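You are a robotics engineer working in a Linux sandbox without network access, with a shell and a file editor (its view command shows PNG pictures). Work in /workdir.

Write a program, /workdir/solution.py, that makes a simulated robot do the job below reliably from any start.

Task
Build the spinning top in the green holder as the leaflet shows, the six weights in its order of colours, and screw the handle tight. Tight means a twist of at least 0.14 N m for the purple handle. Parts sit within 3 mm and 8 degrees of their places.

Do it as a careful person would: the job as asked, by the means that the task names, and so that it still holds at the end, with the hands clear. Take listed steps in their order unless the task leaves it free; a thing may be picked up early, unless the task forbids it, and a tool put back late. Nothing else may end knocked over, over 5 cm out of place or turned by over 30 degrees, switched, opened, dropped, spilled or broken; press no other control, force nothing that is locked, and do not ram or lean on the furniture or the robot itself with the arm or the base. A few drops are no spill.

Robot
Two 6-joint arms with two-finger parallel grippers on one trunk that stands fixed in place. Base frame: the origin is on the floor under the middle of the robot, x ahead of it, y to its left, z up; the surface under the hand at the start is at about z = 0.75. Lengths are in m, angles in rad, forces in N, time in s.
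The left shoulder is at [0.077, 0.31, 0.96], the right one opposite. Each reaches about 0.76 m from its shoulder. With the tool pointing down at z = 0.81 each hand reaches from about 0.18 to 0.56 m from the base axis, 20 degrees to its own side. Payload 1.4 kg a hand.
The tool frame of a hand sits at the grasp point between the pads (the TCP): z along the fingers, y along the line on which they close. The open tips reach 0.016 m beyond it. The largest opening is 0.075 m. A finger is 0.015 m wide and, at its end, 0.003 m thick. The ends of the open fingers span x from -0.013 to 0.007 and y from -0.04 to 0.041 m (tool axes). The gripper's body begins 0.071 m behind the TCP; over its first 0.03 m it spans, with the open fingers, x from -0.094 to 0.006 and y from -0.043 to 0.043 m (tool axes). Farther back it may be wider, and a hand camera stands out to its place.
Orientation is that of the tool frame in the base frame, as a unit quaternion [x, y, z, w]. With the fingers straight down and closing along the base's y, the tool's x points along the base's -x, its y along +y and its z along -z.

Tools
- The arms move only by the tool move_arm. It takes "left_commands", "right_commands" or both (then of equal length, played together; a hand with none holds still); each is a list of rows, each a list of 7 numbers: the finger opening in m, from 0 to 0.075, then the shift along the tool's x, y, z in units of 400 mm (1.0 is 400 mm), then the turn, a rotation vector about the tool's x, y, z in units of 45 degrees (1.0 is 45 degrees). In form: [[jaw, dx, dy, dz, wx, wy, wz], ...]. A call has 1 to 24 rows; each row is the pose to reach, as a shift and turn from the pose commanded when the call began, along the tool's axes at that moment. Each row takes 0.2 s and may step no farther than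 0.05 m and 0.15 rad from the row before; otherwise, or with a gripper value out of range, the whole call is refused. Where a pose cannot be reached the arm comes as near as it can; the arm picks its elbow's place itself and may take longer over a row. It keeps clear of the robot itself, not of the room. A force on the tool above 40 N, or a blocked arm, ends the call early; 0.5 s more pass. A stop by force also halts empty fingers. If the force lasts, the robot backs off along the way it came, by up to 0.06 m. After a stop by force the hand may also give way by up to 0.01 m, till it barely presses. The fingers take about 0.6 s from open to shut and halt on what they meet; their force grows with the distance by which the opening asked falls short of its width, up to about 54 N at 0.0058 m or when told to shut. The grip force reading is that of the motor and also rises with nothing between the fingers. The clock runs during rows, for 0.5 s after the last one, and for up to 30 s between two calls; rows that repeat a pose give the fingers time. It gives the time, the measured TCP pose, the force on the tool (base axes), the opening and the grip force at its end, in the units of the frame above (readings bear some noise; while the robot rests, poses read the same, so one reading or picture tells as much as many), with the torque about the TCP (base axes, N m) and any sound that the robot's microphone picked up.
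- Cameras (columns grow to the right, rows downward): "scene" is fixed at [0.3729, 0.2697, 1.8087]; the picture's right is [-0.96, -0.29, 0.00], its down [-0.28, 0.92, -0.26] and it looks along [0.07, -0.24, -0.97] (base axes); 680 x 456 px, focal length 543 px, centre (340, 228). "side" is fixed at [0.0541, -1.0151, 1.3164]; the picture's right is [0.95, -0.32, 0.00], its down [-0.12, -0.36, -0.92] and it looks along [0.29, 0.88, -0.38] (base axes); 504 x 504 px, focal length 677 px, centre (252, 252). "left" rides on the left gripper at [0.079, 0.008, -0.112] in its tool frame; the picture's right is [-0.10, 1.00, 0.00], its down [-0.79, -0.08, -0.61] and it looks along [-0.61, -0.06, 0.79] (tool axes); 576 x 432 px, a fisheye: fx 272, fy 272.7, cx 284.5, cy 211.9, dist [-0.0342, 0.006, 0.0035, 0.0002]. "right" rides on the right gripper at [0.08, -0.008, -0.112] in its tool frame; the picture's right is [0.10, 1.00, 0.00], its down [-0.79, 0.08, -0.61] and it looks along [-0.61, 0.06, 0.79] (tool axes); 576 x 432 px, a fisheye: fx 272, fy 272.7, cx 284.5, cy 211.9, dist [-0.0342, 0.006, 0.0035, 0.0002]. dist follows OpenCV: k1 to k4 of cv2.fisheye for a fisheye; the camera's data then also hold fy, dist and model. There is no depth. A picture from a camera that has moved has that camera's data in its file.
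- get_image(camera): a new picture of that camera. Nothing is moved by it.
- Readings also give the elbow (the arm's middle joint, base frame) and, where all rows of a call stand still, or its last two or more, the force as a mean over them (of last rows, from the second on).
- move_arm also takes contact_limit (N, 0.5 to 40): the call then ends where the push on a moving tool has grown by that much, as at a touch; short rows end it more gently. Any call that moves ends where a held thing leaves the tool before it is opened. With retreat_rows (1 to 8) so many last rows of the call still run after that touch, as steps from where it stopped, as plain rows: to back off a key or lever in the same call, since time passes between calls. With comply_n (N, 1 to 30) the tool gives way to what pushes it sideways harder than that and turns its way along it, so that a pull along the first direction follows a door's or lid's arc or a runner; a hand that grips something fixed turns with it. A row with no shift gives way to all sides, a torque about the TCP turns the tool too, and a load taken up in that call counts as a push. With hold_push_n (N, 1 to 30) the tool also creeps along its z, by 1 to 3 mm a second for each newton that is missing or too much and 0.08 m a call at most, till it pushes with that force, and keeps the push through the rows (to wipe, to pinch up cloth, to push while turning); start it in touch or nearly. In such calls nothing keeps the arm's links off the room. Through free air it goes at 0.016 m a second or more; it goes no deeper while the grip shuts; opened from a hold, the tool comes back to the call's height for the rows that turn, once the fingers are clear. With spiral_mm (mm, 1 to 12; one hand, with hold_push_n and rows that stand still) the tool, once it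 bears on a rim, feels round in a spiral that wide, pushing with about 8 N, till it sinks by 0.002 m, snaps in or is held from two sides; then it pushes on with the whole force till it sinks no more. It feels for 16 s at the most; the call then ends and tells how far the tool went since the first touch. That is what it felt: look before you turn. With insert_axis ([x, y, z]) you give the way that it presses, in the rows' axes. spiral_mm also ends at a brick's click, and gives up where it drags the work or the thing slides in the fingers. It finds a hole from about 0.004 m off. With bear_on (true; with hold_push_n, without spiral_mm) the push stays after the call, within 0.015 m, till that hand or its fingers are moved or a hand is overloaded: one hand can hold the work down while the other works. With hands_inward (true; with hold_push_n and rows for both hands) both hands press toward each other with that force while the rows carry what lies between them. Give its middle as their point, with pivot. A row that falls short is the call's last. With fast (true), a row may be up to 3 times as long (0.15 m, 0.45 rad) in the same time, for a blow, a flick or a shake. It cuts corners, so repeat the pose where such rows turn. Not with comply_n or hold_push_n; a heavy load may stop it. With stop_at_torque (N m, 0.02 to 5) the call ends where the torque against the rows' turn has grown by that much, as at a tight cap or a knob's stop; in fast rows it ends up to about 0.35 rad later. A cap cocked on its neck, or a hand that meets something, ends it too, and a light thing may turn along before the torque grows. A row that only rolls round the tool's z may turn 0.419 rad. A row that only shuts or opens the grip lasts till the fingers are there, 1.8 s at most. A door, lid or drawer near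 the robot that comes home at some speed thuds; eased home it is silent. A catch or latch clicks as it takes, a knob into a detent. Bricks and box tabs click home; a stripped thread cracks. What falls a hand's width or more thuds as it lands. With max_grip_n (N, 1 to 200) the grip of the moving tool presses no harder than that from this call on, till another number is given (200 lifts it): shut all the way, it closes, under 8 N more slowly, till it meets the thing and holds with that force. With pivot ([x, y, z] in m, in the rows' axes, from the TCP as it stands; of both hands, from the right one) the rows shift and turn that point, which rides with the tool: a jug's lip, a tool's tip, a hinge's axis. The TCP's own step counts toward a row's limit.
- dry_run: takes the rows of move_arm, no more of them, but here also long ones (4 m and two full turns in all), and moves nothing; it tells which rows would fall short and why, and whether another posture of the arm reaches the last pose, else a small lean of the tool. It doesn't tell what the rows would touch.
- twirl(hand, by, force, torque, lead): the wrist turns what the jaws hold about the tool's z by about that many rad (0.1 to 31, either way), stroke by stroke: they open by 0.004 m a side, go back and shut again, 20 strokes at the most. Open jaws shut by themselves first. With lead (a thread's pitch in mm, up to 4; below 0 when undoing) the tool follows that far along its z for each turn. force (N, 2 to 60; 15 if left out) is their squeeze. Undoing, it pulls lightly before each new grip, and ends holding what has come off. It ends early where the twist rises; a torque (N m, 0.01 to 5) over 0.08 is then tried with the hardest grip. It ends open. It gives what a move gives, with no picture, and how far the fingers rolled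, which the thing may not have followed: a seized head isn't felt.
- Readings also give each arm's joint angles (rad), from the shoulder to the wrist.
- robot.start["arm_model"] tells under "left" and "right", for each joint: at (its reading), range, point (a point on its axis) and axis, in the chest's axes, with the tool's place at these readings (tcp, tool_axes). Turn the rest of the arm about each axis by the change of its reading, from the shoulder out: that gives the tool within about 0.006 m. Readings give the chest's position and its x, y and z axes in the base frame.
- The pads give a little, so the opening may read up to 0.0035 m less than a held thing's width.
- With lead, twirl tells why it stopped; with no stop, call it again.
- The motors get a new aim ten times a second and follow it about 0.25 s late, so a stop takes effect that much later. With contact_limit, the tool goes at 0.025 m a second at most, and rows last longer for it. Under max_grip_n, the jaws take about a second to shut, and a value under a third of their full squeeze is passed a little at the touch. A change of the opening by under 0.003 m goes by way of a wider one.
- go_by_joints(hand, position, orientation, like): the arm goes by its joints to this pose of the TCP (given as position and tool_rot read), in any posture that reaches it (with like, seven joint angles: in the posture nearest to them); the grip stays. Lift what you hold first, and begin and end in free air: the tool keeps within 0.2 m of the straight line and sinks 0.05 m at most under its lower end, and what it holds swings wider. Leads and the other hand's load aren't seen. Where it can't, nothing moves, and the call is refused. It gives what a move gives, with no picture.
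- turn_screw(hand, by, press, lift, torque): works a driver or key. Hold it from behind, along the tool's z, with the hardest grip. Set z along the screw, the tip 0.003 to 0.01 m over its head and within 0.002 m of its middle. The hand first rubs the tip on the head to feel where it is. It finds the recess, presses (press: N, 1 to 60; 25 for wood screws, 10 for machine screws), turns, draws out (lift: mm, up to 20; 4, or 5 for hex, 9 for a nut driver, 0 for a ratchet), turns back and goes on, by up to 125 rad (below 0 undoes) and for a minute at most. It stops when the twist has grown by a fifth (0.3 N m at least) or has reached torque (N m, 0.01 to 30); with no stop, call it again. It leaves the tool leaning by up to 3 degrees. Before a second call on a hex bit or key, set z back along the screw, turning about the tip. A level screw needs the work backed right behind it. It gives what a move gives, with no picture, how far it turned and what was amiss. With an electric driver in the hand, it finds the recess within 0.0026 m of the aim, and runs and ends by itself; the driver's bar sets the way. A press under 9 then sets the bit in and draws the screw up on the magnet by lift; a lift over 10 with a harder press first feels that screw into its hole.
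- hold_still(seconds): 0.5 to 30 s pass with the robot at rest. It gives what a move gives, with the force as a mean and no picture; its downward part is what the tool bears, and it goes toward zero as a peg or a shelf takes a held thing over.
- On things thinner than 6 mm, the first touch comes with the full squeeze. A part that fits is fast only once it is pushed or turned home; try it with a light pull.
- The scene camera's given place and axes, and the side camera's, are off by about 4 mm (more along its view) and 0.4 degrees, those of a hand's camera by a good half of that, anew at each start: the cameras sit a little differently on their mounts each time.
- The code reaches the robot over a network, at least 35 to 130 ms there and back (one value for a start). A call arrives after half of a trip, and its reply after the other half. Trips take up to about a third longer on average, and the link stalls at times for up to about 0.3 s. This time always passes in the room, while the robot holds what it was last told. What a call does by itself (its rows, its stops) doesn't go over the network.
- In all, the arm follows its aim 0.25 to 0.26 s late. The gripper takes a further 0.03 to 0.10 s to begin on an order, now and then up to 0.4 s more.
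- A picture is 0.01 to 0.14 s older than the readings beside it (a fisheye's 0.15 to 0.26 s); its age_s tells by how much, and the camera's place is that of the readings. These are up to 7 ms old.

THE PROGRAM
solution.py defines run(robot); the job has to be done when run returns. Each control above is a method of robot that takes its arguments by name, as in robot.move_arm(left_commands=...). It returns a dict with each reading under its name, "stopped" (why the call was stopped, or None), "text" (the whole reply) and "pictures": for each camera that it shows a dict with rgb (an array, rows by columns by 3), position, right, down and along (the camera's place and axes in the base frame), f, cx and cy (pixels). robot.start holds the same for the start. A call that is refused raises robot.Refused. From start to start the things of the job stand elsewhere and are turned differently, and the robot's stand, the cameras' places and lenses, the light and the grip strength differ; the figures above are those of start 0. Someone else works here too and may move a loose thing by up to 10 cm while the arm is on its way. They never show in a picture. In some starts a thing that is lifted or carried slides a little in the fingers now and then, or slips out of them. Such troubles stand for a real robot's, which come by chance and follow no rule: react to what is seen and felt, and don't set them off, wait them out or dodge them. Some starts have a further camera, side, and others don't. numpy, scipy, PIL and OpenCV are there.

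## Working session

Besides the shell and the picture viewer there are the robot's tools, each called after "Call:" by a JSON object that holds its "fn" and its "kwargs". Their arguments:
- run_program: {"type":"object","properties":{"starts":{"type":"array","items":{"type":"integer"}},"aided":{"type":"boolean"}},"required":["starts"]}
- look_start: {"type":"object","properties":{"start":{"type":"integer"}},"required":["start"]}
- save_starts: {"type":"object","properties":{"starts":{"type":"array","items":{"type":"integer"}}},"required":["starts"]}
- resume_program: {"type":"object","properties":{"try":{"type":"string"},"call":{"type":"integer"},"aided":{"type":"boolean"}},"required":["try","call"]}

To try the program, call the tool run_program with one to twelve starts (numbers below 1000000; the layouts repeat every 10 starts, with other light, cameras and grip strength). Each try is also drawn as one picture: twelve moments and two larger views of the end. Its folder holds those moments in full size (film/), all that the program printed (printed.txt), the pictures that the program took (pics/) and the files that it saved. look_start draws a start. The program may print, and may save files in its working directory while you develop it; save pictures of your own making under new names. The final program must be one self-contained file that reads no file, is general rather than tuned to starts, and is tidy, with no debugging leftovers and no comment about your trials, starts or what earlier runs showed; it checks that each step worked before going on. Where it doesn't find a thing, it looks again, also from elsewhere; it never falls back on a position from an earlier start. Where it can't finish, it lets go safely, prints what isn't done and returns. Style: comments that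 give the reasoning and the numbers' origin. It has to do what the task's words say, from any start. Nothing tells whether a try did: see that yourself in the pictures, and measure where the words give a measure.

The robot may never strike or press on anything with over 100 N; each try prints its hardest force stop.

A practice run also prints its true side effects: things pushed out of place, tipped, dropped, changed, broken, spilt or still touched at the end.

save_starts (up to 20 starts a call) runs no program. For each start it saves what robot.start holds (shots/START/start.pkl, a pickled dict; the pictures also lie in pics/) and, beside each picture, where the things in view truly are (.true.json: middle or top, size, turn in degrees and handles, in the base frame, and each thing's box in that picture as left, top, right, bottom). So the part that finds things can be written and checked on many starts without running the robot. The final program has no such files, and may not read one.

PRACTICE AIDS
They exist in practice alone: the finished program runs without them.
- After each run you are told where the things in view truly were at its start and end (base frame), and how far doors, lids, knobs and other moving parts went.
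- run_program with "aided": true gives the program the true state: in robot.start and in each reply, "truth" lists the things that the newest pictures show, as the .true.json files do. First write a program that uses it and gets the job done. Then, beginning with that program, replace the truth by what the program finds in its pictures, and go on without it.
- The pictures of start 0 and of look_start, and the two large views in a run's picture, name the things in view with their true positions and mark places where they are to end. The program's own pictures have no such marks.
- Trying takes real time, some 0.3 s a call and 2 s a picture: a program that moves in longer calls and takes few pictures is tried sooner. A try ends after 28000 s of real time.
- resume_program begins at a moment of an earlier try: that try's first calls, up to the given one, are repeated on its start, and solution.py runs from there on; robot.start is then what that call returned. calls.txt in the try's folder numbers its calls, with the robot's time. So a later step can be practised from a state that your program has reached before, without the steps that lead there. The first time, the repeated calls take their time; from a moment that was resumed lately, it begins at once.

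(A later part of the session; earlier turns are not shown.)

Call:
{"fn": "run_program", "kwargs": {"starts": [0], "aided": true}}

```text
start 0: the program ran to its end; ended at 47 s after 46 calls; force stops 0; side effects: none; picture: runs/006_start0/film.png
truly, at the start (base frame, m): orange cone middle [0.336, 0.206, 0.777], turned 6.0 degrees; white ring middle [0.459, 0.189, 0.758], turned 34.0 degrees; green rotor middle [0.622, 0.147, 0.766], turned -138.0 degrees; red weight middle [0.402, -0.022, 0.761], turned -84.0 degrees; yellow weight middle [0.414, -0.099, 0.761], turned -86.0 degrees; blue weight middle [0.513, 0.12, 0.761], turned 87.0 degrees; red weight middle [0.422, -0.239, 0.761], turned -169.0 degrees; yellow weight middle [0.297, 0.023, 0.761], turned -41.0 degrees; blue weight middle [0.317, -0.16, 0.761], turned 176.0 degrees; clear cover middle [0.573, -0.059, 0.758], turned -89.0 degrees; purple handle middle [0.354, -0.002, 0.778], turned 58.0 degrees; brown cone middle [0.6, -0.211, 0.772], turned -10.0 degrees; brown cone middle [0.597, -0.359, 0.772], turned 174.0 degrees
truly, at the end (base frame, m): orange cone middle [0.336, 0.206, 0.777], turned 6.0 degrees; white ring middle [0.459, 0.189, 0.758], turned 34.0 degrees; green rotor middle [0.622, 0.147, 0.766], turned -138.0 degrees; red weight middle [0.402, -0.022, 0.761], turned -84.0 degrees; yellow weight middle [0.414, -0.099, 0.761], turned -86.0 degrees; blue weight middle [0.513, 0.12, 0.761], turned 87.0 degrees; red weight middle [0.422, -0.239, 0.761], turned -169.0 degrees; yellow weight middle [0.297, 0.023, 0.761], turned -41.0 degrees; blue weight middle [0.317, -0.16, 0.761], turned 176.0 degrees; clear cover middle [0.573, -0.059, 0.758],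 turned -89.0 degrees; purple handle middle [0.354, -0.002, 0.778], turned 58.0 degrees; olive crate middle [0.74, 0.53, 0.815], turned -93.0 degrees; glue bottle middle [0.57, -0.5, 0.804], turned -80.0 degrees; leaflet middle [0.878, 0.114, 0.883], turned -95.0 degrees; cone holder middle [0.555, -0.61, 0.776], turned -90.0 degrees; brown cone middle [0.597, -0.359, 0.772], turned 174.0 degrees
line, as far along as the tool got
["left joints allow a turn about the tool's z of: [2.094, -2.094]", "stopped in row 2 (left hand): the force on the tool changed by as much as was asked; the commanded pose now lies on the row's line, as far along as the tool got"] ['stopped', 'text', 't', 'left_position', 'left_tool_rot', 'left_force', 'left_wrist_torque', 'left_width', 'left_finger_force', 'left_joint angles', 'left_elbow', 'right_position', 'right_tool_rot', 'right_force', 'right_wrist_torque', 'right_width', 'right_finger_force', 'right_joint angles', 'right_elbow', "left joints allow a turn about the tool's z of", 'chest position', 'chest axes', 'stopped in row 2 (left hand)', 'truth', 'pictures']
zero t 33.4 cmd [-0.9  2.  -0.8] read [-1.   1.6 -0.9] [ 0.   0.2 -0.1] F [ 0.2 -0.1 -0.9] [0.03, -0.03, -0.02] 
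up20 t 34.1 cmd [-0.9  2.  19.2] read [-1.1  1.1 18. ] [ 0.   0.2 -0.1] F [ 0.   0.7 -2.3] [0.0, -0.04, -0.04] 
press t 35.7 cmd [-0.9  2.   3.2] read [-0.1  0.7  5.8] [ 0.   0.1 -0.1] F [-0.3  0.1  1.4] [0.02, 0.02, -0.01] 
press t 36.5 cmd [-0.9  2.   1.2] read [-0.2  0.6  3.8] [-0.1  0.1 -0.2] F [0.  0.5 1.2] [0.02, 0.05, -0.03] 
press t 37.2 cmd [-0.9  2.  -0.8] read [0.4 0.7 1. ] [-0.1  0.1 -0.2] F [-4.3  0.8  1.9] [0.02, 0.07, -0.02] 
press t 38.0 cmd [-0.9  2.  -2.8] read [0.4 1.3 0. ] [-0.1  0.1 -0.1] F [ 0.3 -0.6  1.2] [-0.01, 0.01, -0.02] 
press t 38.8 cmd [-0.9  2.  -4.8] read [ 0.4  1.5 -2. ] [-0.1  0.1 -0.1] F [ 0.5 -0.2  2.1] [0.0, 0.01, -0.04] 
press t 39.5 cmd [-0.9  2.  -6.8] read [ 0.7  0.8 -4.4] [-0.1  0.2 -0.2] F [0.  0.2 0.8] [0.01, 0.03, -0.01] 
press t 40.3 cmd [-0.9  2.  -8.8] read [ 0.4  1.1 -6.4] [-0.1  0.2 -0.2] F [-0.2  0.5  0.8] [0.03, 0.07, 0.03] 
press t 41.1 cmd [-0.9  2.  -6.8] read [ 0.4  0.6 -5.9] [-0.1  0.2 -0.2] F [-0.8 -0.1 -2.2] [0.02, 0.01, -0.02] 
press t 41.8 cmd [-0.9  2.  -4.8] read [ 0.4  0.9 -5.2] [-0.1  0.2 -0.2] F [ 1.1  1.  -1.7] [0.0, -0.01, 0.02] 
press t 42.6 cmd [-0.9  2.  -2.8] read [ 0.2  1.  -3.5] [-0.1  0.2 -0.1] F [ 0.4 -0.3 -1.7] [-0.01, -0.01, 0.02] 
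press t 43.4 cmd [-0.9  2.  -0.8] read [-0.5  0.8 -1.2] [-0.1  0.2 -0.2] F [-0.4 -0.2 -1.8] [0.01, -0.04, 0.05] 
press t 44.1 cmd [-0.9  2.   1.2] read [0.6 0.7 1.5] [-0.1  0.1 -0.2] F [ 5.3 -0.5 -1.7] [0.01, 0.01, 0.01] 
press t 44.9 cmd [-0.9  2.   3.2] read [0.5 1.  3. ] [-0.1  0.2 -0.1] F [-0.2  0.8 -1.2] [0.02, -0.05, -0.01] 
press t 46.7 cmd [-0.9  2.  23.2] read [-0.2  0.5 23.2] [-0.1  0.2 -0.2] F [-0.9  0.7 -0.9] [0.03, 0.0, -0.02]
```

```bash
cd /workdir && head -32 runs/$(ls runs | tail -1)/printed.txt
```

```text
arr t 6.5 cmd [ 0. -0.  0.] read [-0.1 -1.5 -1.3] [-0.3  0.1  0.1] F [-7.   4.  -1.6] [-0.06, -0.01, -0.01] 
hold t 7.6 cmd [ 0. -0.  0.] read [-0.4 -1.9 -1. ] [-0.3  0.1  0.1] F [ 0.2 -0.1 -0.2] [0.01, 0.0, 0.01] 
hold t 9.7 cmd [ 0. -0.  0.] read [-0.5 -1.9 -1.1] [-0.3  0.1  0.1] F [ 0.3 -0.8 -0.1] [-0.01, 0.04, -0.03] 
step t 10.4 cmd [0.5 0.  0. ] read [-0.5 -1.9 -1.1] [-0.3  0.1  0.1] F [ 0.1 -0.3  0.7] [-0.01, -0.01, -0.07] 
step t 11.2 cmd [1. 0. 0.] read [ 0.7 -1.4 -0.5] [-0.3  0.1  0.2] F [-7.2  4.1 -1.2] [-0.05, -0.03, 0.0] 
step t 12.0 cmd [1.5 0.  0. ] read [ 0.7 -1.4 -0.3] [-0.3 -0.   0.1] F [-3.1  1.6 -0.7] [-0.04, -0.02, 0.02] 
step t 12.7 cmd [2. 0. 0.] read [ 1.2 -0.9 -0.3] [-0.3  0.1  0.1] F [-2.5 -0.4  0.1] [0.0, 0.0, 0.0] 
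step t 13.5 cmd [3. 0. 0.] read [ 2.4 -0.4  0. ] [-0.2 -0.   0.1] F [-2.9  1.8  1.2] [-0.03, 0.06, -0.07] 
step t 14.2 cmd [2. 0. 0.] read [ 1.9  0.4 -1.3] [-0.2  0.1  0.2] F [ 1.9 -1.8  0.8] [-0.03, 0.01, -0.01] 
step t 15.0 cmd [1. 0. 0.] read [ 0.   0.8 -1.6] [-0.1  0.3  0.1] F [ 3.7 -2.9  0.4] [0.0, 0.04, 0.0] 
step t 15.8 cmd [0. 0. 0.] read [-0.5  0.4 -1.1] [-0.1  0.2 -0. ] F [ 7.6 -3.8  1.1] [0.0, 0.02, -0.07] 
step t 16.6 cmd [0.  0.5 0. ] read [-0.5  0.6 -1.1] [-0.1  0.2 -0. ] F [ 2.7 -1.5  1.1] [-0.01, 0.03, -0.01] 
step t 17.3 cmd [0. 1. 0.] read [-0.5  0.6 -1.1] [-0.1  0.2 -0. ] F [ 2.3 -1.9  0.9] [-0.01, 0.03, -0.02] 
step t 18.1 cmd [0.  1.5 0. ] read [ 0.   1.5 -0.5] [-0.1  0.2  0.1] F [ 3.  -2.5  0.5] [0.01, 0.04, 0.0] 
step t 18.9 cmd [0. 2. 0.] read [ 0.   1.5 -0.5] [-0.1  0.2  0.1] F [ 3.8 -2.   1.7] [-0.02, 0.03, 0.0] 
step t 19.6 cmd [0. 3. 0.] read [ 0.2  3.  -0.9] [-0.1  0.2  0.2] F [ 1.5 -2.6  0.3] [-0.01, 0.03, 0.01] 
step t 20.4 cmd [0. 2. 0.] read [ 0.1  2.7 -0.9] [-0.1  0.2  0.1] F [ 3.3 -2.  -0.1] [0.01, 0.03, 0.04] 
step t 21.1 cmd [0. 1. 0.] read [ 0.2  1.3 -0.2] [-0.1  0.  -0.1] F [-1.  -0.1 -0.9] [-0.02, -0.01, 0.0] 
step t 21.9 cmd [0. 0. 0.] read [ 0.2  1.3 -0.2] [-0.1  0.  -0.1] F [-2.   0.9 -0.7] [0.0, 0.0, 0.0] 
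step t 22.7 cmd [0.  0.  0.5] read [0.  0.  0.6] [-0.3 -0.  -0.1] F [-1.4  0.1 -1. ] [-0.05, -0.03, -0.01] 
step t 23.4 cmd [0. 0. 1.] read [0.  0.  0.7] [-0.3 -0.  -0.1] F [-1.1  1.6 -1.1] [-0.04, -0.02, -0.02] 
step t 24.2 cmd [0.  0.  1.5] read [-0.2  0.7  0.9] [-0.1  0.  -0.1] F [-0.6  0.7 -1.3] [-0.04, -0.01, 0.0] 
step t 25.0 cmd [0. 0. 2.] read [-0.3  0.2  2. ] [-0.3 -0.  -0.1] F [-2.9  1.6 -1.6] [-0.05, 0.0, 0.01] 
step t 25.8 cmd [0. 0. 3.] read [ 0.  -0.1  3.1] [-0.3 -0.  -0.1] F [-1.8  1.6 -0.7] [-0.04, -0.03, -0.03] 
step t 26.5 cmd [0. 0. 2.] read [0.5 0.3 2.6] [-0.3 -0.  -0.1] F [-6.9  3.8 -2.4] [-0.01, -0.04, -0.01] 
step t 27.3 cmd [0. 0. 1.] read [0.3 0.2 2.5] [-0.3 -0.  -0.1] F [-0.5  0.3  0.8] [-0.02, -0.02, -0.02] 
step t 28.0 cmd [0. 0. 0.] read [0.1 0.5 1.3] [-0.1  0.  -0.1] F [1.  0.5 1.4] [-0.01, 0.01, 0.02] 
above t 31.6 cmd [0. 0. 0.] read [-0.7  1.5  1.1] [ 0.   0.  -0.1] F [0.5 0.2 1.5] [0.03, 0.04, 0.01] 
touch t 32.6 cmd [  0.   0. -35.] read [-0.9  2.  -0.8] [ 0.   0.2 -0.1] F [ 2.  -0.6 -2. ] [0.0, -0.01, -0.01] stopped in row 2 (left hand): the force on the tool changed by as much as was asked; the commanded pose now lies on the row's line, as far along as the tool got
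["left joints allow a turn about the tool's z of: [2.094, -2.094]", "stopped in row 2 (left hand): the force on the tool changed by as much as was asked; the commanded pose now lies on the row's line, as far along as the tool got"] ['stopped', 'text', 't', 'left_position', 'left_tool_rot', 'left_force', 'left_wrist_torque', 'left_width', 'left_finger_force', 'left_joint angles', 'left_elbow', 'right_position', 'right_tool_rot', 'right_force', 'right_wrist_torque', 'right_width', 'right_finger_force', 'right_joint angles', 'right_elbow', "left joints allow a turn about the tool's z of", 'chest position', 'chest axes', 'stopped in row 2 (left hand)', 'truth', 'pictures']
zero t 33.4 cmd [-0.9  2.  -0.8] read [-1.   1.6 -0.9] [ 0.   0.2 -0.1] F [ 0.2 -0.1 -0.9] [0.03, -0.03, -0.02] 
up20 t 34.1 cmd [-0.9  2.  19.2] read [-1.1  1.1 18. ] [ 0.   0.2 -0.1] F [ 0.   0.7 -2.3] [0.0, -0.04, -0.04] 
```

```bash
cd /workdir && ls -la . src && wc -l src/*
```

```text
.:
total 189140
drwxr-xr-x  8 agent agent     4096 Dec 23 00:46 .
drwxr-xr-x 22 root  root      4096 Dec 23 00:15 ..
-rw-r--r--  1 agent agent 55688001 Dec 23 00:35 ba0.pkl
-rw-r--r--  1 agent agent 45972408 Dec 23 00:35 ba3.pkl
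-rw-r--r--  1 agent agent 45972693 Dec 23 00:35 ba7.pkl
-rw-r--r--  1 agent agent 45972267 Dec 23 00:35 ba9.pkl
-rw-r--r--  1 agent agent     5493 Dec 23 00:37 d_dims.py
-rw-r--r--  1 agent agent      851 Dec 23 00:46 d_find.py
-rw-r--r--  1 agent agent     1576 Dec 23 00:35 d_slam.py
-rw-r--r--  1 agent agent     1965 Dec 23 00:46 dev.py
drwxr-xr-x  2 agent agent     4096 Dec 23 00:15 pics
drwxr-xr-x  9 agent agent     4096 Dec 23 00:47 runs
drwxr-xr-x 42 agent agent     4096 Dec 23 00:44 shots
-rw-r--r--  1 agent agent     5681 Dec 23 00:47 solution.py
drwxr-xr-x  2 agent agent     4096 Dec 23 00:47 src
drwxr-xr-x  3 agent agent     4096 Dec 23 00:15 start0
-rw-r--r--  1 agent agent      723 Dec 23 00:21 util.py
drwxr-xr-x  2 agent agent     4096 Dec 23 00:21 v

src:
total 84
drwxr-xr-x 2 agent agent  4096 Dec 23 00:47 .
drwxr-xr-x 8 agent agent  4096 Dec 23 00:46 ..
-rw-r--r-- 1 agent agent  1735 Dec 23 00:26 cam.py
-rw-r--r-- 1 agent agent  2174 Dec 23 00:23 kin.py
-rw-r--r-- 1 agent agent  6921 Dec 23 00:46 p10_geometry.py
-rw-r--r-- 1 agent agent 17165 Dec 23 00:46 p20_camera.py
-rw-r--r-- 1 agent agent  7693 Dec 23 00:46 p30_shapes.py
-rw-r--r-- 1 agent agent  9563 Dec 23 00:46 p40_finding.py
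-rw-r--r-- 1 agent agent  1712 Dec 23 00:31 specks.py
-rw-r--r-- 1 agent agent  1221 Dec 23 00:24 x1.py
-rw-r--r-- 1 agent agent  1131 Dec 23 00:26 x2.py
-rw-r--r-- 1 agent agent  1275 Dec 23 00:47 x3.py
-rw-r--r-- 1 agent agent  2232 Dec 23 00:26 x_base.py
   34 src/cam.py
   58 src/kin.py
  177 src/p10_geometry.py
  315 src/p20_camera.py
  142 src/p30_shapes.py
  177 src/p40_finding.py
   28 src/specks.py
   20 src/x1.py
   24 src/x2.py
   22 src/x3.py
   45 src/x_base.py
 1042 total
```

```bash
cd /workdir && cat src/p10_geometry.py src/p20_camera.py
```

```text
from functools import cached_property
from types import SimpleNamespace

import cv2
import numpy as np
from scipy.spatial.transform import Rotation

MM = 1e-3
DEG = np.pi / 180
TABLE = 0.75  # The table top defines the level z = 0.75 of the frame that the program works in.
UP = np.array([0.0, 0.0, 1.0])


# ---------------------------------------------------------------- geometry

def rotv(vector):
    return cv2.Rodrigues(np.asarray(vector, float))[0]


def logr(R):
    return Rotation.from_matrix(R).as_rotvec()


def unit(v):
    return v / (np.linalg.norm(v, axis=-1, keepdims=True) + 1e-12)


def wrap(angle, period=2 * np.pi):
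    return (angle + period / 2) % period - period / 2


def heading(angle):
    return np.stack([np.cos(angle), np.sin(angle), 0 * angle], -1)


def pose(R=None, p=None):
    T = np.eye(4)
    if R is not None:
        T[:3, :3] = R
    if p is not None:
        T[:3, 3] = p
    return T


def inv(T):
    return pose(T[:3, :3].T, -T[:3, :3].T @ T[:3, 3])


def apply(T, points):
    return np.asarray(points, float) @ T[:3, :3].T + T[:3, 3]


def shifted(T, shift):
    return pose(T[:3, :3], T[:3, 3] + shift)


def nudged(T, x):
    """T shifted by x[:3] and turned about its own origin by x[3:], both in the outer axes."""
    return pose(rotv(x[3:]) @ T[:3, :3], T[:3, 3] + x[:3])


def gap(A, B):
    """The nudge that takes B to A."""
    return np.r_[A[:3, 3] - B[:3, 3], logr(A[:3, :3] @ B[:3, :3].T)]


def upright(position, yaw=0.0):
    return pose(rotv(yaw * UP), position)


def yaw_of(T):
    return np.arctan2(T[1, 0] - T[0, 1], T[0, 0] + T[1, 1])


def tilt_of(T):
    return np.arccos(np.clip(T[2, 2], -1, 1))


def tool_axes(yaw, lean=0.0):
    """Fingers down and closing level, then swung out by `lean` toward the heading `yaw`."""
    return rotv(yaw * UP) @ rotv([0, -lean, 0]) @ np.diag([-1.0, 1.0, -1.0])


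class Chain:
    """An arm's kinematics as read, and a model of how the true arm differs from the readings.

    The 22 numbers of `flaw` are: six joint offsets, the give of the four loaded joints under
    gravity, a nudge of the arm's foot and a nudge of the camera on its mount.
    """

    USED = [0, 1, 3, 4, 5, 6]  # The third of the seven listed joints has no range.
    SPREAD = np.r_[np.array([0.7, 0.7, 0.7, 4, 3, 4]) * DEG,  # "2 to 6 degrees", mostly in the wrist
                   np.array([0.05, 0.1, 0.4, 0.7]) * DEG,     # per N m
                   [25 * MM] * 3, [0.3 * DEG, 1.0 * DEG, 0.2 * DEG],
                   [2.5 * MM] * 3, [0.25 * DEG] * 3]          # "a good half" of 4 mm and 0.4 degrees

    def __init__(self, model, chest_position, chest_axes):
        chest = np.array(chest_axes, float).T
        self.at = np.array(model["at"])[self.USED]
        self.range = np.array(model["range"])[self.USED]
        self.point = np.array(model["point"])[self.USED] @ chest.T + chest_position
        self.axis = unit(np.array(model["axis"])[self.USED] @ chest.T)
        axes = Rotation.from_matrix(chest @ np.array(model["tool_axes"]).T).as_matrix()
        self.tool = pose(axes, chest @ model["tcp"] + chest_position)
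        self.flaw = np.zeros(22)
        # Whatever the single flaws are, together they leave the TCP only some millimetres off.
        slope = self.true_pose(self.at, self.tool)[1][:3]
        self.prior = np.diag(self.SPREAD ** -2.0) + slope.T @ slope / (10 * MM) ** 2

    def forward(self, q):
        """The tool's pose, and a point on each joint's axis and its direction."""
        R, t = np.eye(3), np.zeros(3)
        points, axes = np.empty((6, 3)), np.empty((6, 3))
        for i in range(6):
            points[i], axes[i] = R @ self.point[i] + t, R @ self.axis[i]
            R = R @ rotv(self.axis[i] * (q[i] - self.at[i]))
            t = points[i] - R @ self.point[i]
        return pose(R, t) @ self.tool, points, axes

    @staticmethod
    def jacobian(place, points, axes):
        arm = place - points
        a, b = [1, 2, 0], [2, 0, 1]
        return np.vstack([(axes[:, a] * arm[:, b] - axes[:, b] * arm[:, a]).T, axes.T])

    @staticmethod
    def gravity(T, points, axes):
        """Gravity's torque on joints 2 to 5. The masses (kg) are guesses: the fitted give scales them."""
        middles = np.array([(points[1] + points[2]) / 2, (points[2] + points[3]) / 2, points[4],
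                            apply(T, [-0.044, 0, -0.1])])
        weights = 9.8 * np.triu(np.tile([1.4, 1.0, 0.8, 0.9], (4, 1)))
        lever = weights @ middles - weights.sum(1)[:, None] * points[1:5]
        return lever[:, 0] * axes[1:5, 1] - lever[:, 1] * axes[1:5, 0]

    def true_pose(self, q, read=None, mount=None):
        """Where the tool (or, with its mount, the camera) truly is, and the slope of that by the flaws."""
        T, points, axes = self.forward(q)
        load = self.gravity(T, points, axes)
        bent, points, axes = self.forward(q + self.flaw[:6] + np.r_[0, self.flaw[6:10] * load, 0])
        if read is not None:  # The pose is read more finely than the joint angles.
            bent = bent @ inv(T) @ read
        R = rotv(self.flaw[13:16])
        foot = pose(R, self.point[0] - R @ self.point[0] + self.flaw[10:13])
        true = foot @ bent
        slope = np.zeros((6, 22))
        if mount is not None:
            slope[:3, 16:19] = slope[3:, 19:22] = true[:3, :3]
            true = true @ nudged(mount, self.flaw[16:])
        slope[:, :6] = self.jacobian(true[:3, 3], apply(foot, points), axes @ R.T)
        slope[:, 6:10] = slope[:, 1:5] * load
        slope[:3, 10:13] = np.eye(3)
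        slope[:, 13:16] = self.jacobian(true[:3, 3], self.point[:1], np.eye(3))
        return true, slope

    def solve(self, goal, q):
        """Joint readings at which the tool truly has the pose `goal`, or None if there are none."""
        R = rotv(self.flaw[13:16])
        goal = inv(pose(R, self.point[0] - R @ self.point[0] + self.flaw[10:13])) @ goal
        # Both the read and the true angle must stay in range; at 0.24 rad the elbow is straight.
        low = self.range[:, 0] + np.maximum(self.flaw[:6], 0) + 0.03
        high = self.range[:, 1] + np.minimum(self.flaw[:6], 0) - 0.03
        low[2] = 0.45
        q = np.clip(q + self.flaw[:6], low, high)
        for _ in range(40):
            T, points, axes = self.forward(q)
            miss = np.r_[goal[:3, 3] - T[:3, 3], 0.2 * cv2.Rodrigues(goal[:3, :3] @ T[:3, :3].T)[0].ravel()]
            if miss @ miss < (0.05 * MM) ** 2:
                return q - self.flaw[:6] - np.r_[0, self.flaw[6:10] * self.gravity(T, points, axes), 0]
            J = self.jacobian(T[:3, 3], points, axes)
            J[3:] *= 0.2
            step = np.linalg.solve(J.T @ J + (1e-6 + 0.05 * miss @ miss) * np.eye(6), J.T @ miss)
            before, q = q, np.clip(q + step * min(1, 0.5 / np.abs(step).max()), low, high)
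            if np.abs(q - before).max() < 2e-5:
                break
        return None


# ---------------------------------------------------------------- cameras and their true poses

def sample(image, uv):
    """Bilinear values of a float32 image at pixel positions of any shape."""
    flat = np.asarray(uv, np.float32).reshape(-1, 2)
    grid = np.vstack([flat, np.zeros((256 - len(flat) % 256, 2), np.float32)]).reshape(-1, 256, 2)
    out = cv2.remap(image, grid, None, cv2.INTER_LINEAR, borderMode=cv2.BORDER_REPLICATE)
    return out.reshape((-1,) + image.shape[2:])[:len(flat)].reshape(np.shape(uv)[:-1] + image.shape[2:])


# Hue from and to in degrees, least saturation and least value against the table's. Under all lights
# the parts' hues lie near red 0, orange 20, yellow 47, green 140, blue 221 and purple 250.
HUES = {"red": (-22, 10, 0.28, 0.3), "orange": (10, 33, 0.5, 0.2), "yellow": (36, 62, 0.4, 0.3),
        "green": (105, 175, 0.28, 0.05), "blue": (208, 235, 0.36, 0.2), "purple": (238, 285, 0.28, 0.12)}
# A finger's wedge at several z of the tool: the x of its sloping back, and its thickness.
FINGER = np.array([(-62, -96, 27), (-47, -94, 27), (-37, -60, 21), (-22, -38, 12), (-14, -31, 8), (3, -15, 4.5),
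                   (15.5, -4, 3)]).T * MM


def level_grid(z, step):
    """Points on a level all over what the hands can reach in front of the robot."""
    x, y = np.meshgrid(np.arange(0.12, 0.84, step), np.arange(-0.46, 0.5, step))
    return np.dstack([x, y, np.full_like(x, z)])


def edge_directions(image):
    """Cosine and sine of twice each pixel's gradient angle, fading out where there is only noise."""
    gx, gy = cv2.Sobel(image, -1, 1, 0) / 8, cv2.Sobel(image, -1, 0, 1) / 8
    xx, yy, xy = (gx * gx).sum(2), (gy * gy).sum(2), (gx * gy).sum(2)
    level = 0.5 * (xx + yy + cv2.dilate(xx + yy, np.ones((3, 3)))) + 2.0 ** 2
    return np.dstack([xx - yy, 2 * xy]) / level[..., None]


class Camera:
    """A picture with its lens. T is the camera's pose: x right, y down, z along its view."""

    def __init__(self, picture):
        self.rgb = np.asarray(picture["rgb"])
        self.h, self.w = self.rgb.shape[:2]
        axes = np.array([picture["right"], picture["down"], picture["along"]], float).T
        self.T = pose(Rotation.from_matrix(axes).as_matrix(), picture["position"])
        self.f = np.array([picture["f"], picture.get("fy", picture["f"])], float)
        self.c = np.array([picture["cx"], picture["cy"]], float)
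        self.fisheye = picture.get("model") == "fisheye"
        self.k = np.array(picture["dist"], float) if self.fisheye else None
        self.mount, self.jaw = None, None  # For a hand's camera: its pose in the tool frame, and the opening.

    def bend(self, angle):
        s = angle * angle
        return 1 + s * (self.k[0] + s * (self.k[1] + s * (self.k[2] + s * self.k[3])))

    def project(self, points):
        X = (np.asarray(points, float) - self.T[:3, 3]) @ self.T[:3, :3]
        if not self.fisheye:
            return X[..., :2] / np.maximum(X[..., 2:], MM) * self.f + self.c
        r = np.hypot(X[..., :1], X[..., 1:2]) + 1e-12
        angle = np.arctan2(r, X[..., 2:])
        return X[..., :2] / r * angle * self.bend(angle) * self.f + self.c

    def rays(self, uv):
        m = (np.asarray(uv, float) - self.c) / self.f
        if not self.fisheye:
            return unit(np.concatenate([m, np.ones_like(m[..., :1])], -1)) @ self.T[:3, :3].T
        angle = bent = np.linalg.norm(m, axis=-1, keepdims=True)
        for _ in range(6):
            angle = bent / self.bend(angle)
        return np.concatenate([unit(m) * np.sin(angle), np.cos(angle)], -1) @ self.T[:3, :3].T

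    def on_level(self, uv, z):
        d = self.rays(uv)
        return self.T[:3, 3] + d * ((z - self.T[2, 3]) / np.minimum(d[..., 2:], -1e-3))

    def slopes(self, points):
        """The points' pixels and the slopes (n, 2, 3) of these by the points' positions."""
        uv = self.project(points[:, None] + 1e-5 * np.eye(4, 3))
        return uv[:, 3], ((uv[:, :3] - uv[:, 3:]) / 1e-5).transpose(0, 2, 1)

    def covers(self, uv, margin=3):
        inside = (uv >= margin).all(-1) & (uv <= [self.w - 1 - margin, self.h - 1 - margin]).all(-1)
        if self.fisheye:  # Its picture circle is about as wide as the picture.
            inside &= np.linalg.norm(uv - self.c, axis=-1) < self.w / 2 - 6 - margin
        return inside

    def behind_fingers(self, points, margin=1.5 * MM):
        if self.mount is None:
            return np.zeros(len(points), bool)
        eye, p = self.mount[:3, 3], apply(self.mount @ inv(self.T), points)
        ray = p - eye
        hidden = -ray[:, 0] > ray[:, 2] * np.tan(53 * DEG)  # Rays flatter than this meet the gripper's body.
        for z in np.r_[np.arange(-62, 0, 4), np.arange(0, 17.1, 1.7)] * MM:
            x, y = (eye + ray * ((z - eye[2]) / np.maximum(ray[:, 2:], MM)))[:, :2].T
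            back, thickness = np.interp(z, FINGER[0], FINGER[1]), np.interp(z, FINGER[0], FINGER[2])
            out = np.abs(y) - self.jaw / 2
            hidden |= (z < p[:, 2]) & (x > back - margin) & (x < 7 * MM + margin) & (out > -margin) & (out < thickness + margin)
        return hidden

    @cached_property
    def colours(self):
        """For each colour, where the picture shows it. The table in front of the robot serves as white."""
        rgb = cv2.GaussianBlur(self.rgb.astype(np.float32), (0, 0), 0.7)
        uv = self.project(level_grid(TABLE, 10 * MM)[15:-15, 15:-15])
        table = sample(rgb, uv[self.covers(uv)]) if self.covers(uv).sum() > 50 else rgb[::8, ::8].reshape(-1, 3)
        white = np.median(table[table.mean(1) >= 0.6 * np.percentile(table.mean(1), 90)], 0)
        hue, saturation, value = cv2.split(cv2.cvtColor(rgb / (white + 1), cv2.COLOR_RGB2HSV))
        masks = {name: ((hue - low) % 360 < high - low) & (saturation > least) & (value > dark)
                 for name, (low, high, least, dark) in HUES.items()}
        masks["pale"] = (saturation < 0.33) & (value > 0.3)
        return {name: mask.astype(np.float32) for name, mask in masks.items()}

    @cached_property
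    def contrast(self):
        """The picture with hue stressed over brightness, so that edges of parts outdo those of shadows."""
        rgb = cv2.GaussianBlur(self.rgb.astype(np.float32), (0, 0), 0.7)
        grey = rgb.mean(2, keepdims=True)
        return 0.6 * grey + 1.3 * (rgb - grey)

    @cached_property
    def grain(self):
        return edge_directions(self.contrast)

    def shrink(self):
        """Frees what was derived from the picture."""
        for name in ("colours", "contrast", "grain"):
            self.__dict__.pop(name, None)

    def specks(self):
        """Pixels of small dark spots on even, light ground: the stains of the table top."""
        rgb = cv2.GaussianBlur(self.rgb.astype(np.float32), (0, 0), 1.0)
        grey = np.log(rgb.mean(2) + 4)
        spot = cv2.GaussianBlur(grey, (0, 0), 2.6) - cv2.GaussianBlur(grey, (0, 0), 0.6)
        grain = cv2.medianBlur(np.clip(np.abs(spot) * 4000, 0, 255).astype(np.uint8), 25) / 4000 * 1.48
        v, u = np.nonzero((spot == cv2.dilate(spot, np.ones((7, 7)))) & (spot > np.maximum(4.5 * grain, 0.012)))
        keep = self.covers(np.c_[u, v], 8)
        u, v = u[keep], v[keep]
        around = np.c_[u, v][:, None] + (7 if self.fisheye else 5) * heading(np.arange(20) * np.pi / 10)[:, :2]
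        ring, colour = sample(grey, around), sample(rgb, around)
        ground = (ring + np.roll(ring, 10, 1)) / 2  # Opposite pairs cancel the slope of a soft shadow.
        keep = ((np.ptp(ground, axis=1) < 0.6 * (ground.mean(1) - grey[v, u]) + 0.01) & (np.ptp(ring, axis=1) < 0.3)
                & ((np.ptp(colour, axis=2) / (colour.max(2) + 1)).max(1) < 0.45)
                & (colour.mean((1, 2)) > 0.33 * np.percentile(rgb[::8, ::8].mean(2), 90)))
        u, v = u[keep], v[keep]
        return np.c_[u + summit(spot[v, u - 1], spot[v, u], spot[v, u + 1]),
                     v + summit(spot[v - 1, u], spot[v, u], spot[v + 1, u])]


def summit(before, at, after):
    """Where the parabola through three samples peaks, counted from the middle one."""
    return (before - after) / (2 * np.minimum(before + after - 2 * at, -1e-9))


class Shot:
    """One picture in the survey: which specks it shows, and where the readings say it was taken."""

    PLAY = 0.1 * DEG  # What a joint is off from pose to pose beyond the modelled flaws.

    def __init__(self, camera, chain=None, q=None, read=None, loaded=False):
        self.camera, self.chain, self.q, self.read = camera, chain, q, read
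        self.given = camera.T.copy()
        self.play = self.PLAY * (8 if loaded else 1)  # A hand that touches something bends unread.
        self.ids, self.uv = np.zeros(0, int), np.zeros((0, 2))

    def expected(self):
        """The camera's expected pose, its slope by the arm's flaws, and the covariance left over."""
        if self.chain is None:  # A fixed camera: about 4 mm, more along its view, and 0.4 degrees.
            spread = np.diag(np.r_[[4 * MM] * 3, [0.4 * DEG] * 3] ** 2)
            spread[:3, :3] += np.outer(self.given[:3, 2], self.given[:3, 2]) * (10 * MM) ** 2
            return self.given, np.zeros((6, 0)), spread
        T, slope = self.chain.true_pose(self.q, self.read, inv(self.read) @ self.given)
        joints = slope[:, :6] * self.play * np.array([1.1, 0.6, 0.6, 0.8, 0.8, 1.1])
        return T, slope, joints @ joints.T + np.diag(np.r_[[0.15 * MM] * 3, [0.02 * DEG] * 3] ** 2)


class Survey:
    """Finds the cameras' true poses and the arms' flaws from the specks on the table.

    The readings are some degrees off, far more than the parts' play allows. So the specks' places,
    all pictures' poses and both arms' flaws are fitted together (a bundle adjustment).
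    """

    def __init__(self, chains):
        self.chains, self.shots = chains, []
        self.places, self.sightings = np.zeros((0, 3)), np.zeros(0, int)
        self.head = 22 * len(chains)
        self.adjust()

    def columns(self, shot, ids):
        flaws = [] if shot.chain is None else 22 * self.chains.index(shot.chain) + np.arange(22)
        return np.r_[flaws, (self.head + 2 * ids[:, None] + np.arange(2)).ravel()].astype(int)

    def add(self, shot):
        """Sets the true pose of the shot's camera; returns how many known specks it shows."""
        camera = shot.camera
        camera.T = shot.expected()[0]
        uv = camera.specks()
        if camera.fisheye:  # Farther off it mostly sees things that are not the table.
            uv = uv[np.linalg.norm(camera.on_level(uv, TABLE) - camera.T[:3, 3], axis=1) < 0.55]
        ids, new = self.recognise(shot, uv)
        known = int((ids >= 0).sum())
        if known < 4 and len(self.places) > 8:
            camera.T = shot.expected()[0]
            return 0
        new &= camera.fisheye
        ids[new] = len(self.places) + np.arange(new.sum())
        self.places = np.vstack([self.places, camera.on_level(uv[new], TABLE)])
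        self.sightings = np.r_[self.sightings, np.zeros(new.sum(), int)]
        shot.ids, shot.uv = ids[ids >= 0], uv[ids >= 0]
        self.sightings[shot.ids] += 1
        self.shots.append(shot)
        self.forget()
        for _ in range(6):
            if self.adjust() < 1 * MM:
                break
        return known

    def forget(self):
        """A speck that twelve more pictures have not shown again was grain, or not on the table."""
        if len(self.shots) > 12:
            keep = np.ones(len(self.places), bool)
            old = self.shots[-13].ids
            keep[old] = self.sightings[old] > 1
            number = np.cumsum(keep) - 1
            for shot in self.shots:
                shot.ids, shot.uv = number[shot.ids[keep[shot.ids]]], shot.uv[keep[shot.ids]]
            self.places, self.sightings = self.places[keep], self.sightings[keep]

    def recognise(self, shot, uv):
        """For each spot, the number of the speck that it is (or -1), and whether it is a new one.

        All specks look alike, so pairs of guesses are tried and the shift of the whole pattern
        that most other spots agree with wins.
        """
        camera = shot.camera
        ids, new = np.full(len(uv), -1), np.ones(len(uv), bool)
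        shown = np.nonzero(camera.covers(camera.project(self.places), -20))[0]
        if len(shown) < 4 or len(uv) < 4:
            return ids, new
        _, slope, spread = shot.expected()
        at, by_place, by_pose = self.pixel_slopes(camera, shown)
        columns = self.columns(shot, shown)
        by_state = np.hstack([by_pose @ slope, by_place])
        state = self.covariance[np.ix_(columns, columns)]
        doubt = by_state @ state @ by_state.T + by_pose @ spread @ by_pose.T
        # The eight largest modes move the pattern as a whole; the rest is each speck's own doubt.
        values, vectors = np.linalg.eigh(doubt)
        modes = (vectors[:, -8:] * np.sqrt(np.maximum(values[-8:], 0))).reshape(-1, 2, 8)
        each = np.arange(len(shown))
        whole = doubt.reshape(len(shown), 2, -1, 2)[each, :, each] + 0.35 ** 2 * np.eye(2)
        own = np.linalg.inv(whole - modes @ modes.transpose(0, 2, 1))
        miss = uv[None] - at[:, None]
        speck, spot = np.nonzero(np.einsum("msi,mij,msj->ms", miss, np.linalg.inv(whole), miss) < 25)
        if len(speck) < 4:
            return ids, new
        white = np.linalg.cholesky(own[speck]).transpose(0, 2, 1)
        A, b = white @ modes[speck], (white @ miss[speck, spot][..., None])[..., 0]
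        H, g = (A.transpose(0, 2, 1) @ A).reshape(-1, 64), np.einsum("kij,ki->kj", A, b)
        tries = int(np.clip(len(speck) ** 2 / 8, 100, 4000))
        weights = np.zeros((tries, len(speck)))
        weights[np.arange(tries)[:, None], np.random.default_rng(0).integers(len(speck), size=(tries, 2))] = 1
        for tolerance in (10, 6, 4, 3, 3, 3):
            x = np.linalg.solve((weights @ H).reshape(-1, 8, 8) + np.eye(8), (weights @ g)[..., None])[..., 0]
            error = (((x @ A.reshape(-1, 8).T).reshape(tries, -1, 2) - b) ** 2).sum(2)
            weights = np.maximum(1 - error / tolerance ** 2, 0) ** 2
        best = (np.maximum(9 - error, 0).sum(1) - 0.5 * (x ** 2).sum(1)).argmax()
        miss -= (modes @ x[best])[:, None]
        error = np.einsum("msi,mij,msj->ms", miss, own, miss)
        nearest = error.argmin(0)
        same = (error.min(0) < 12) & (error.argmin(1)[nearest] == np.arange(len(uv)))
        ids[same] = shown[nearest[same]]
        return ids, error.min(0) > 50

    def pixel_slopes(self, camera, ids):
        """Pixels of specks, and their slopes by the specks' places and by a nudge of the camera."""
        at, D = camera.slopes(self.places[ids])
        by_pose = np.concatenate([-D, np.cross(D, (self.places[ids] - camera.T[:3, 3])[:, None])], -1)
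        by_place = np.zeros((len(ids), 2, len(ids), 2))
        by_place[np.arange(len(ids)), :, np.arange(len(ids))] = D[:, :, :2]
        return at, by_place.reshape(2 * len(ids), 2 * len(ids)), by_pose.reshape(-1, 6)

    def adjust(self):
        """One Gauss-Newton step, with each picture's pose eliminated; returns the largest shift."""
        size = self.head + 2 * len(self.places)
        H, g, later = np.eye(size), np.zeros(size), []
        for i, chain in enumerate(self.chains):
            part = slice(22 * i, 22 * i + 22)
            H[part, part], g[part] = chain.prior, -chain.prior @ chain.flaw
        for shot in self.shots:
            T, slope, spread = shot.expected()
            at, by_place, by_pose = self.pixel_slopes(shot.camera, shot.ids)
            miss = (shot.uv - at).ravel()
            # A spot is good to 0.2 px. It counts less the worse it fits once the pose has followed.
            rest = miss - by_pose @ np.linalg.solve(by_pose.T @ by_pose + np.eye(6), by_pose.T @ miss)
            rest = (rest.reshape(-1, 2) ** 2).sum(1)
            weight = np.repeat(1 / 0.2 / np.sqrt(1 + (rest / 0.6 ** 2) ** 2), 2)
            white = np.linalg.cholesky(np.linalg.inv(spread)).T
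            A = np.block([[by_pose * weight[:, None], np.zeros((len(miss), slope.shape[1])), by_place * weight[:, None]],
                          [white, -white @ slope, np.zeros((6, by_place.shape[1]))]])
            Hs, gs = A.T @ A, A.T @ np.r_[miss * weight, white @ gap(T, shot.camera.T)]
            follow = np.linalg.solve(Hs[:6, :6], np.c_[Hs[:6, 6:], gs[:6]])
            columns = self.columns(shot, shot.ids)
            H[np.ix_(columns, columns)] += Hs[6:, 6:] - Hs[6:, :6] @ follow[:, :-1]
            g[columns] += gs[6:] - Hs[6:, :6] @ follow[:, -1]
            later.append((shot.camera, columns, follow))
        self.covariance = np.linalg.inv(H)
        x = self.covariance @ g
        for i, chain in enumerate(self.chains):
            chain.flaw += x[22 * i:22 * i + 22]
        self.places[:, :2] += x[self.head:].reshape(-1, 2)
        largest = 0.0
        for camera, columns, follow in later:
            step = follow[:, -1] - follow[:, :-1] @ x[columns]
            camera.T = nudged(camera.T, step)
            largest = max(largest, np.linalg.norm(step[:3]) + 0.3 * np.linalg.norm(step[3:]))
        return largest
```

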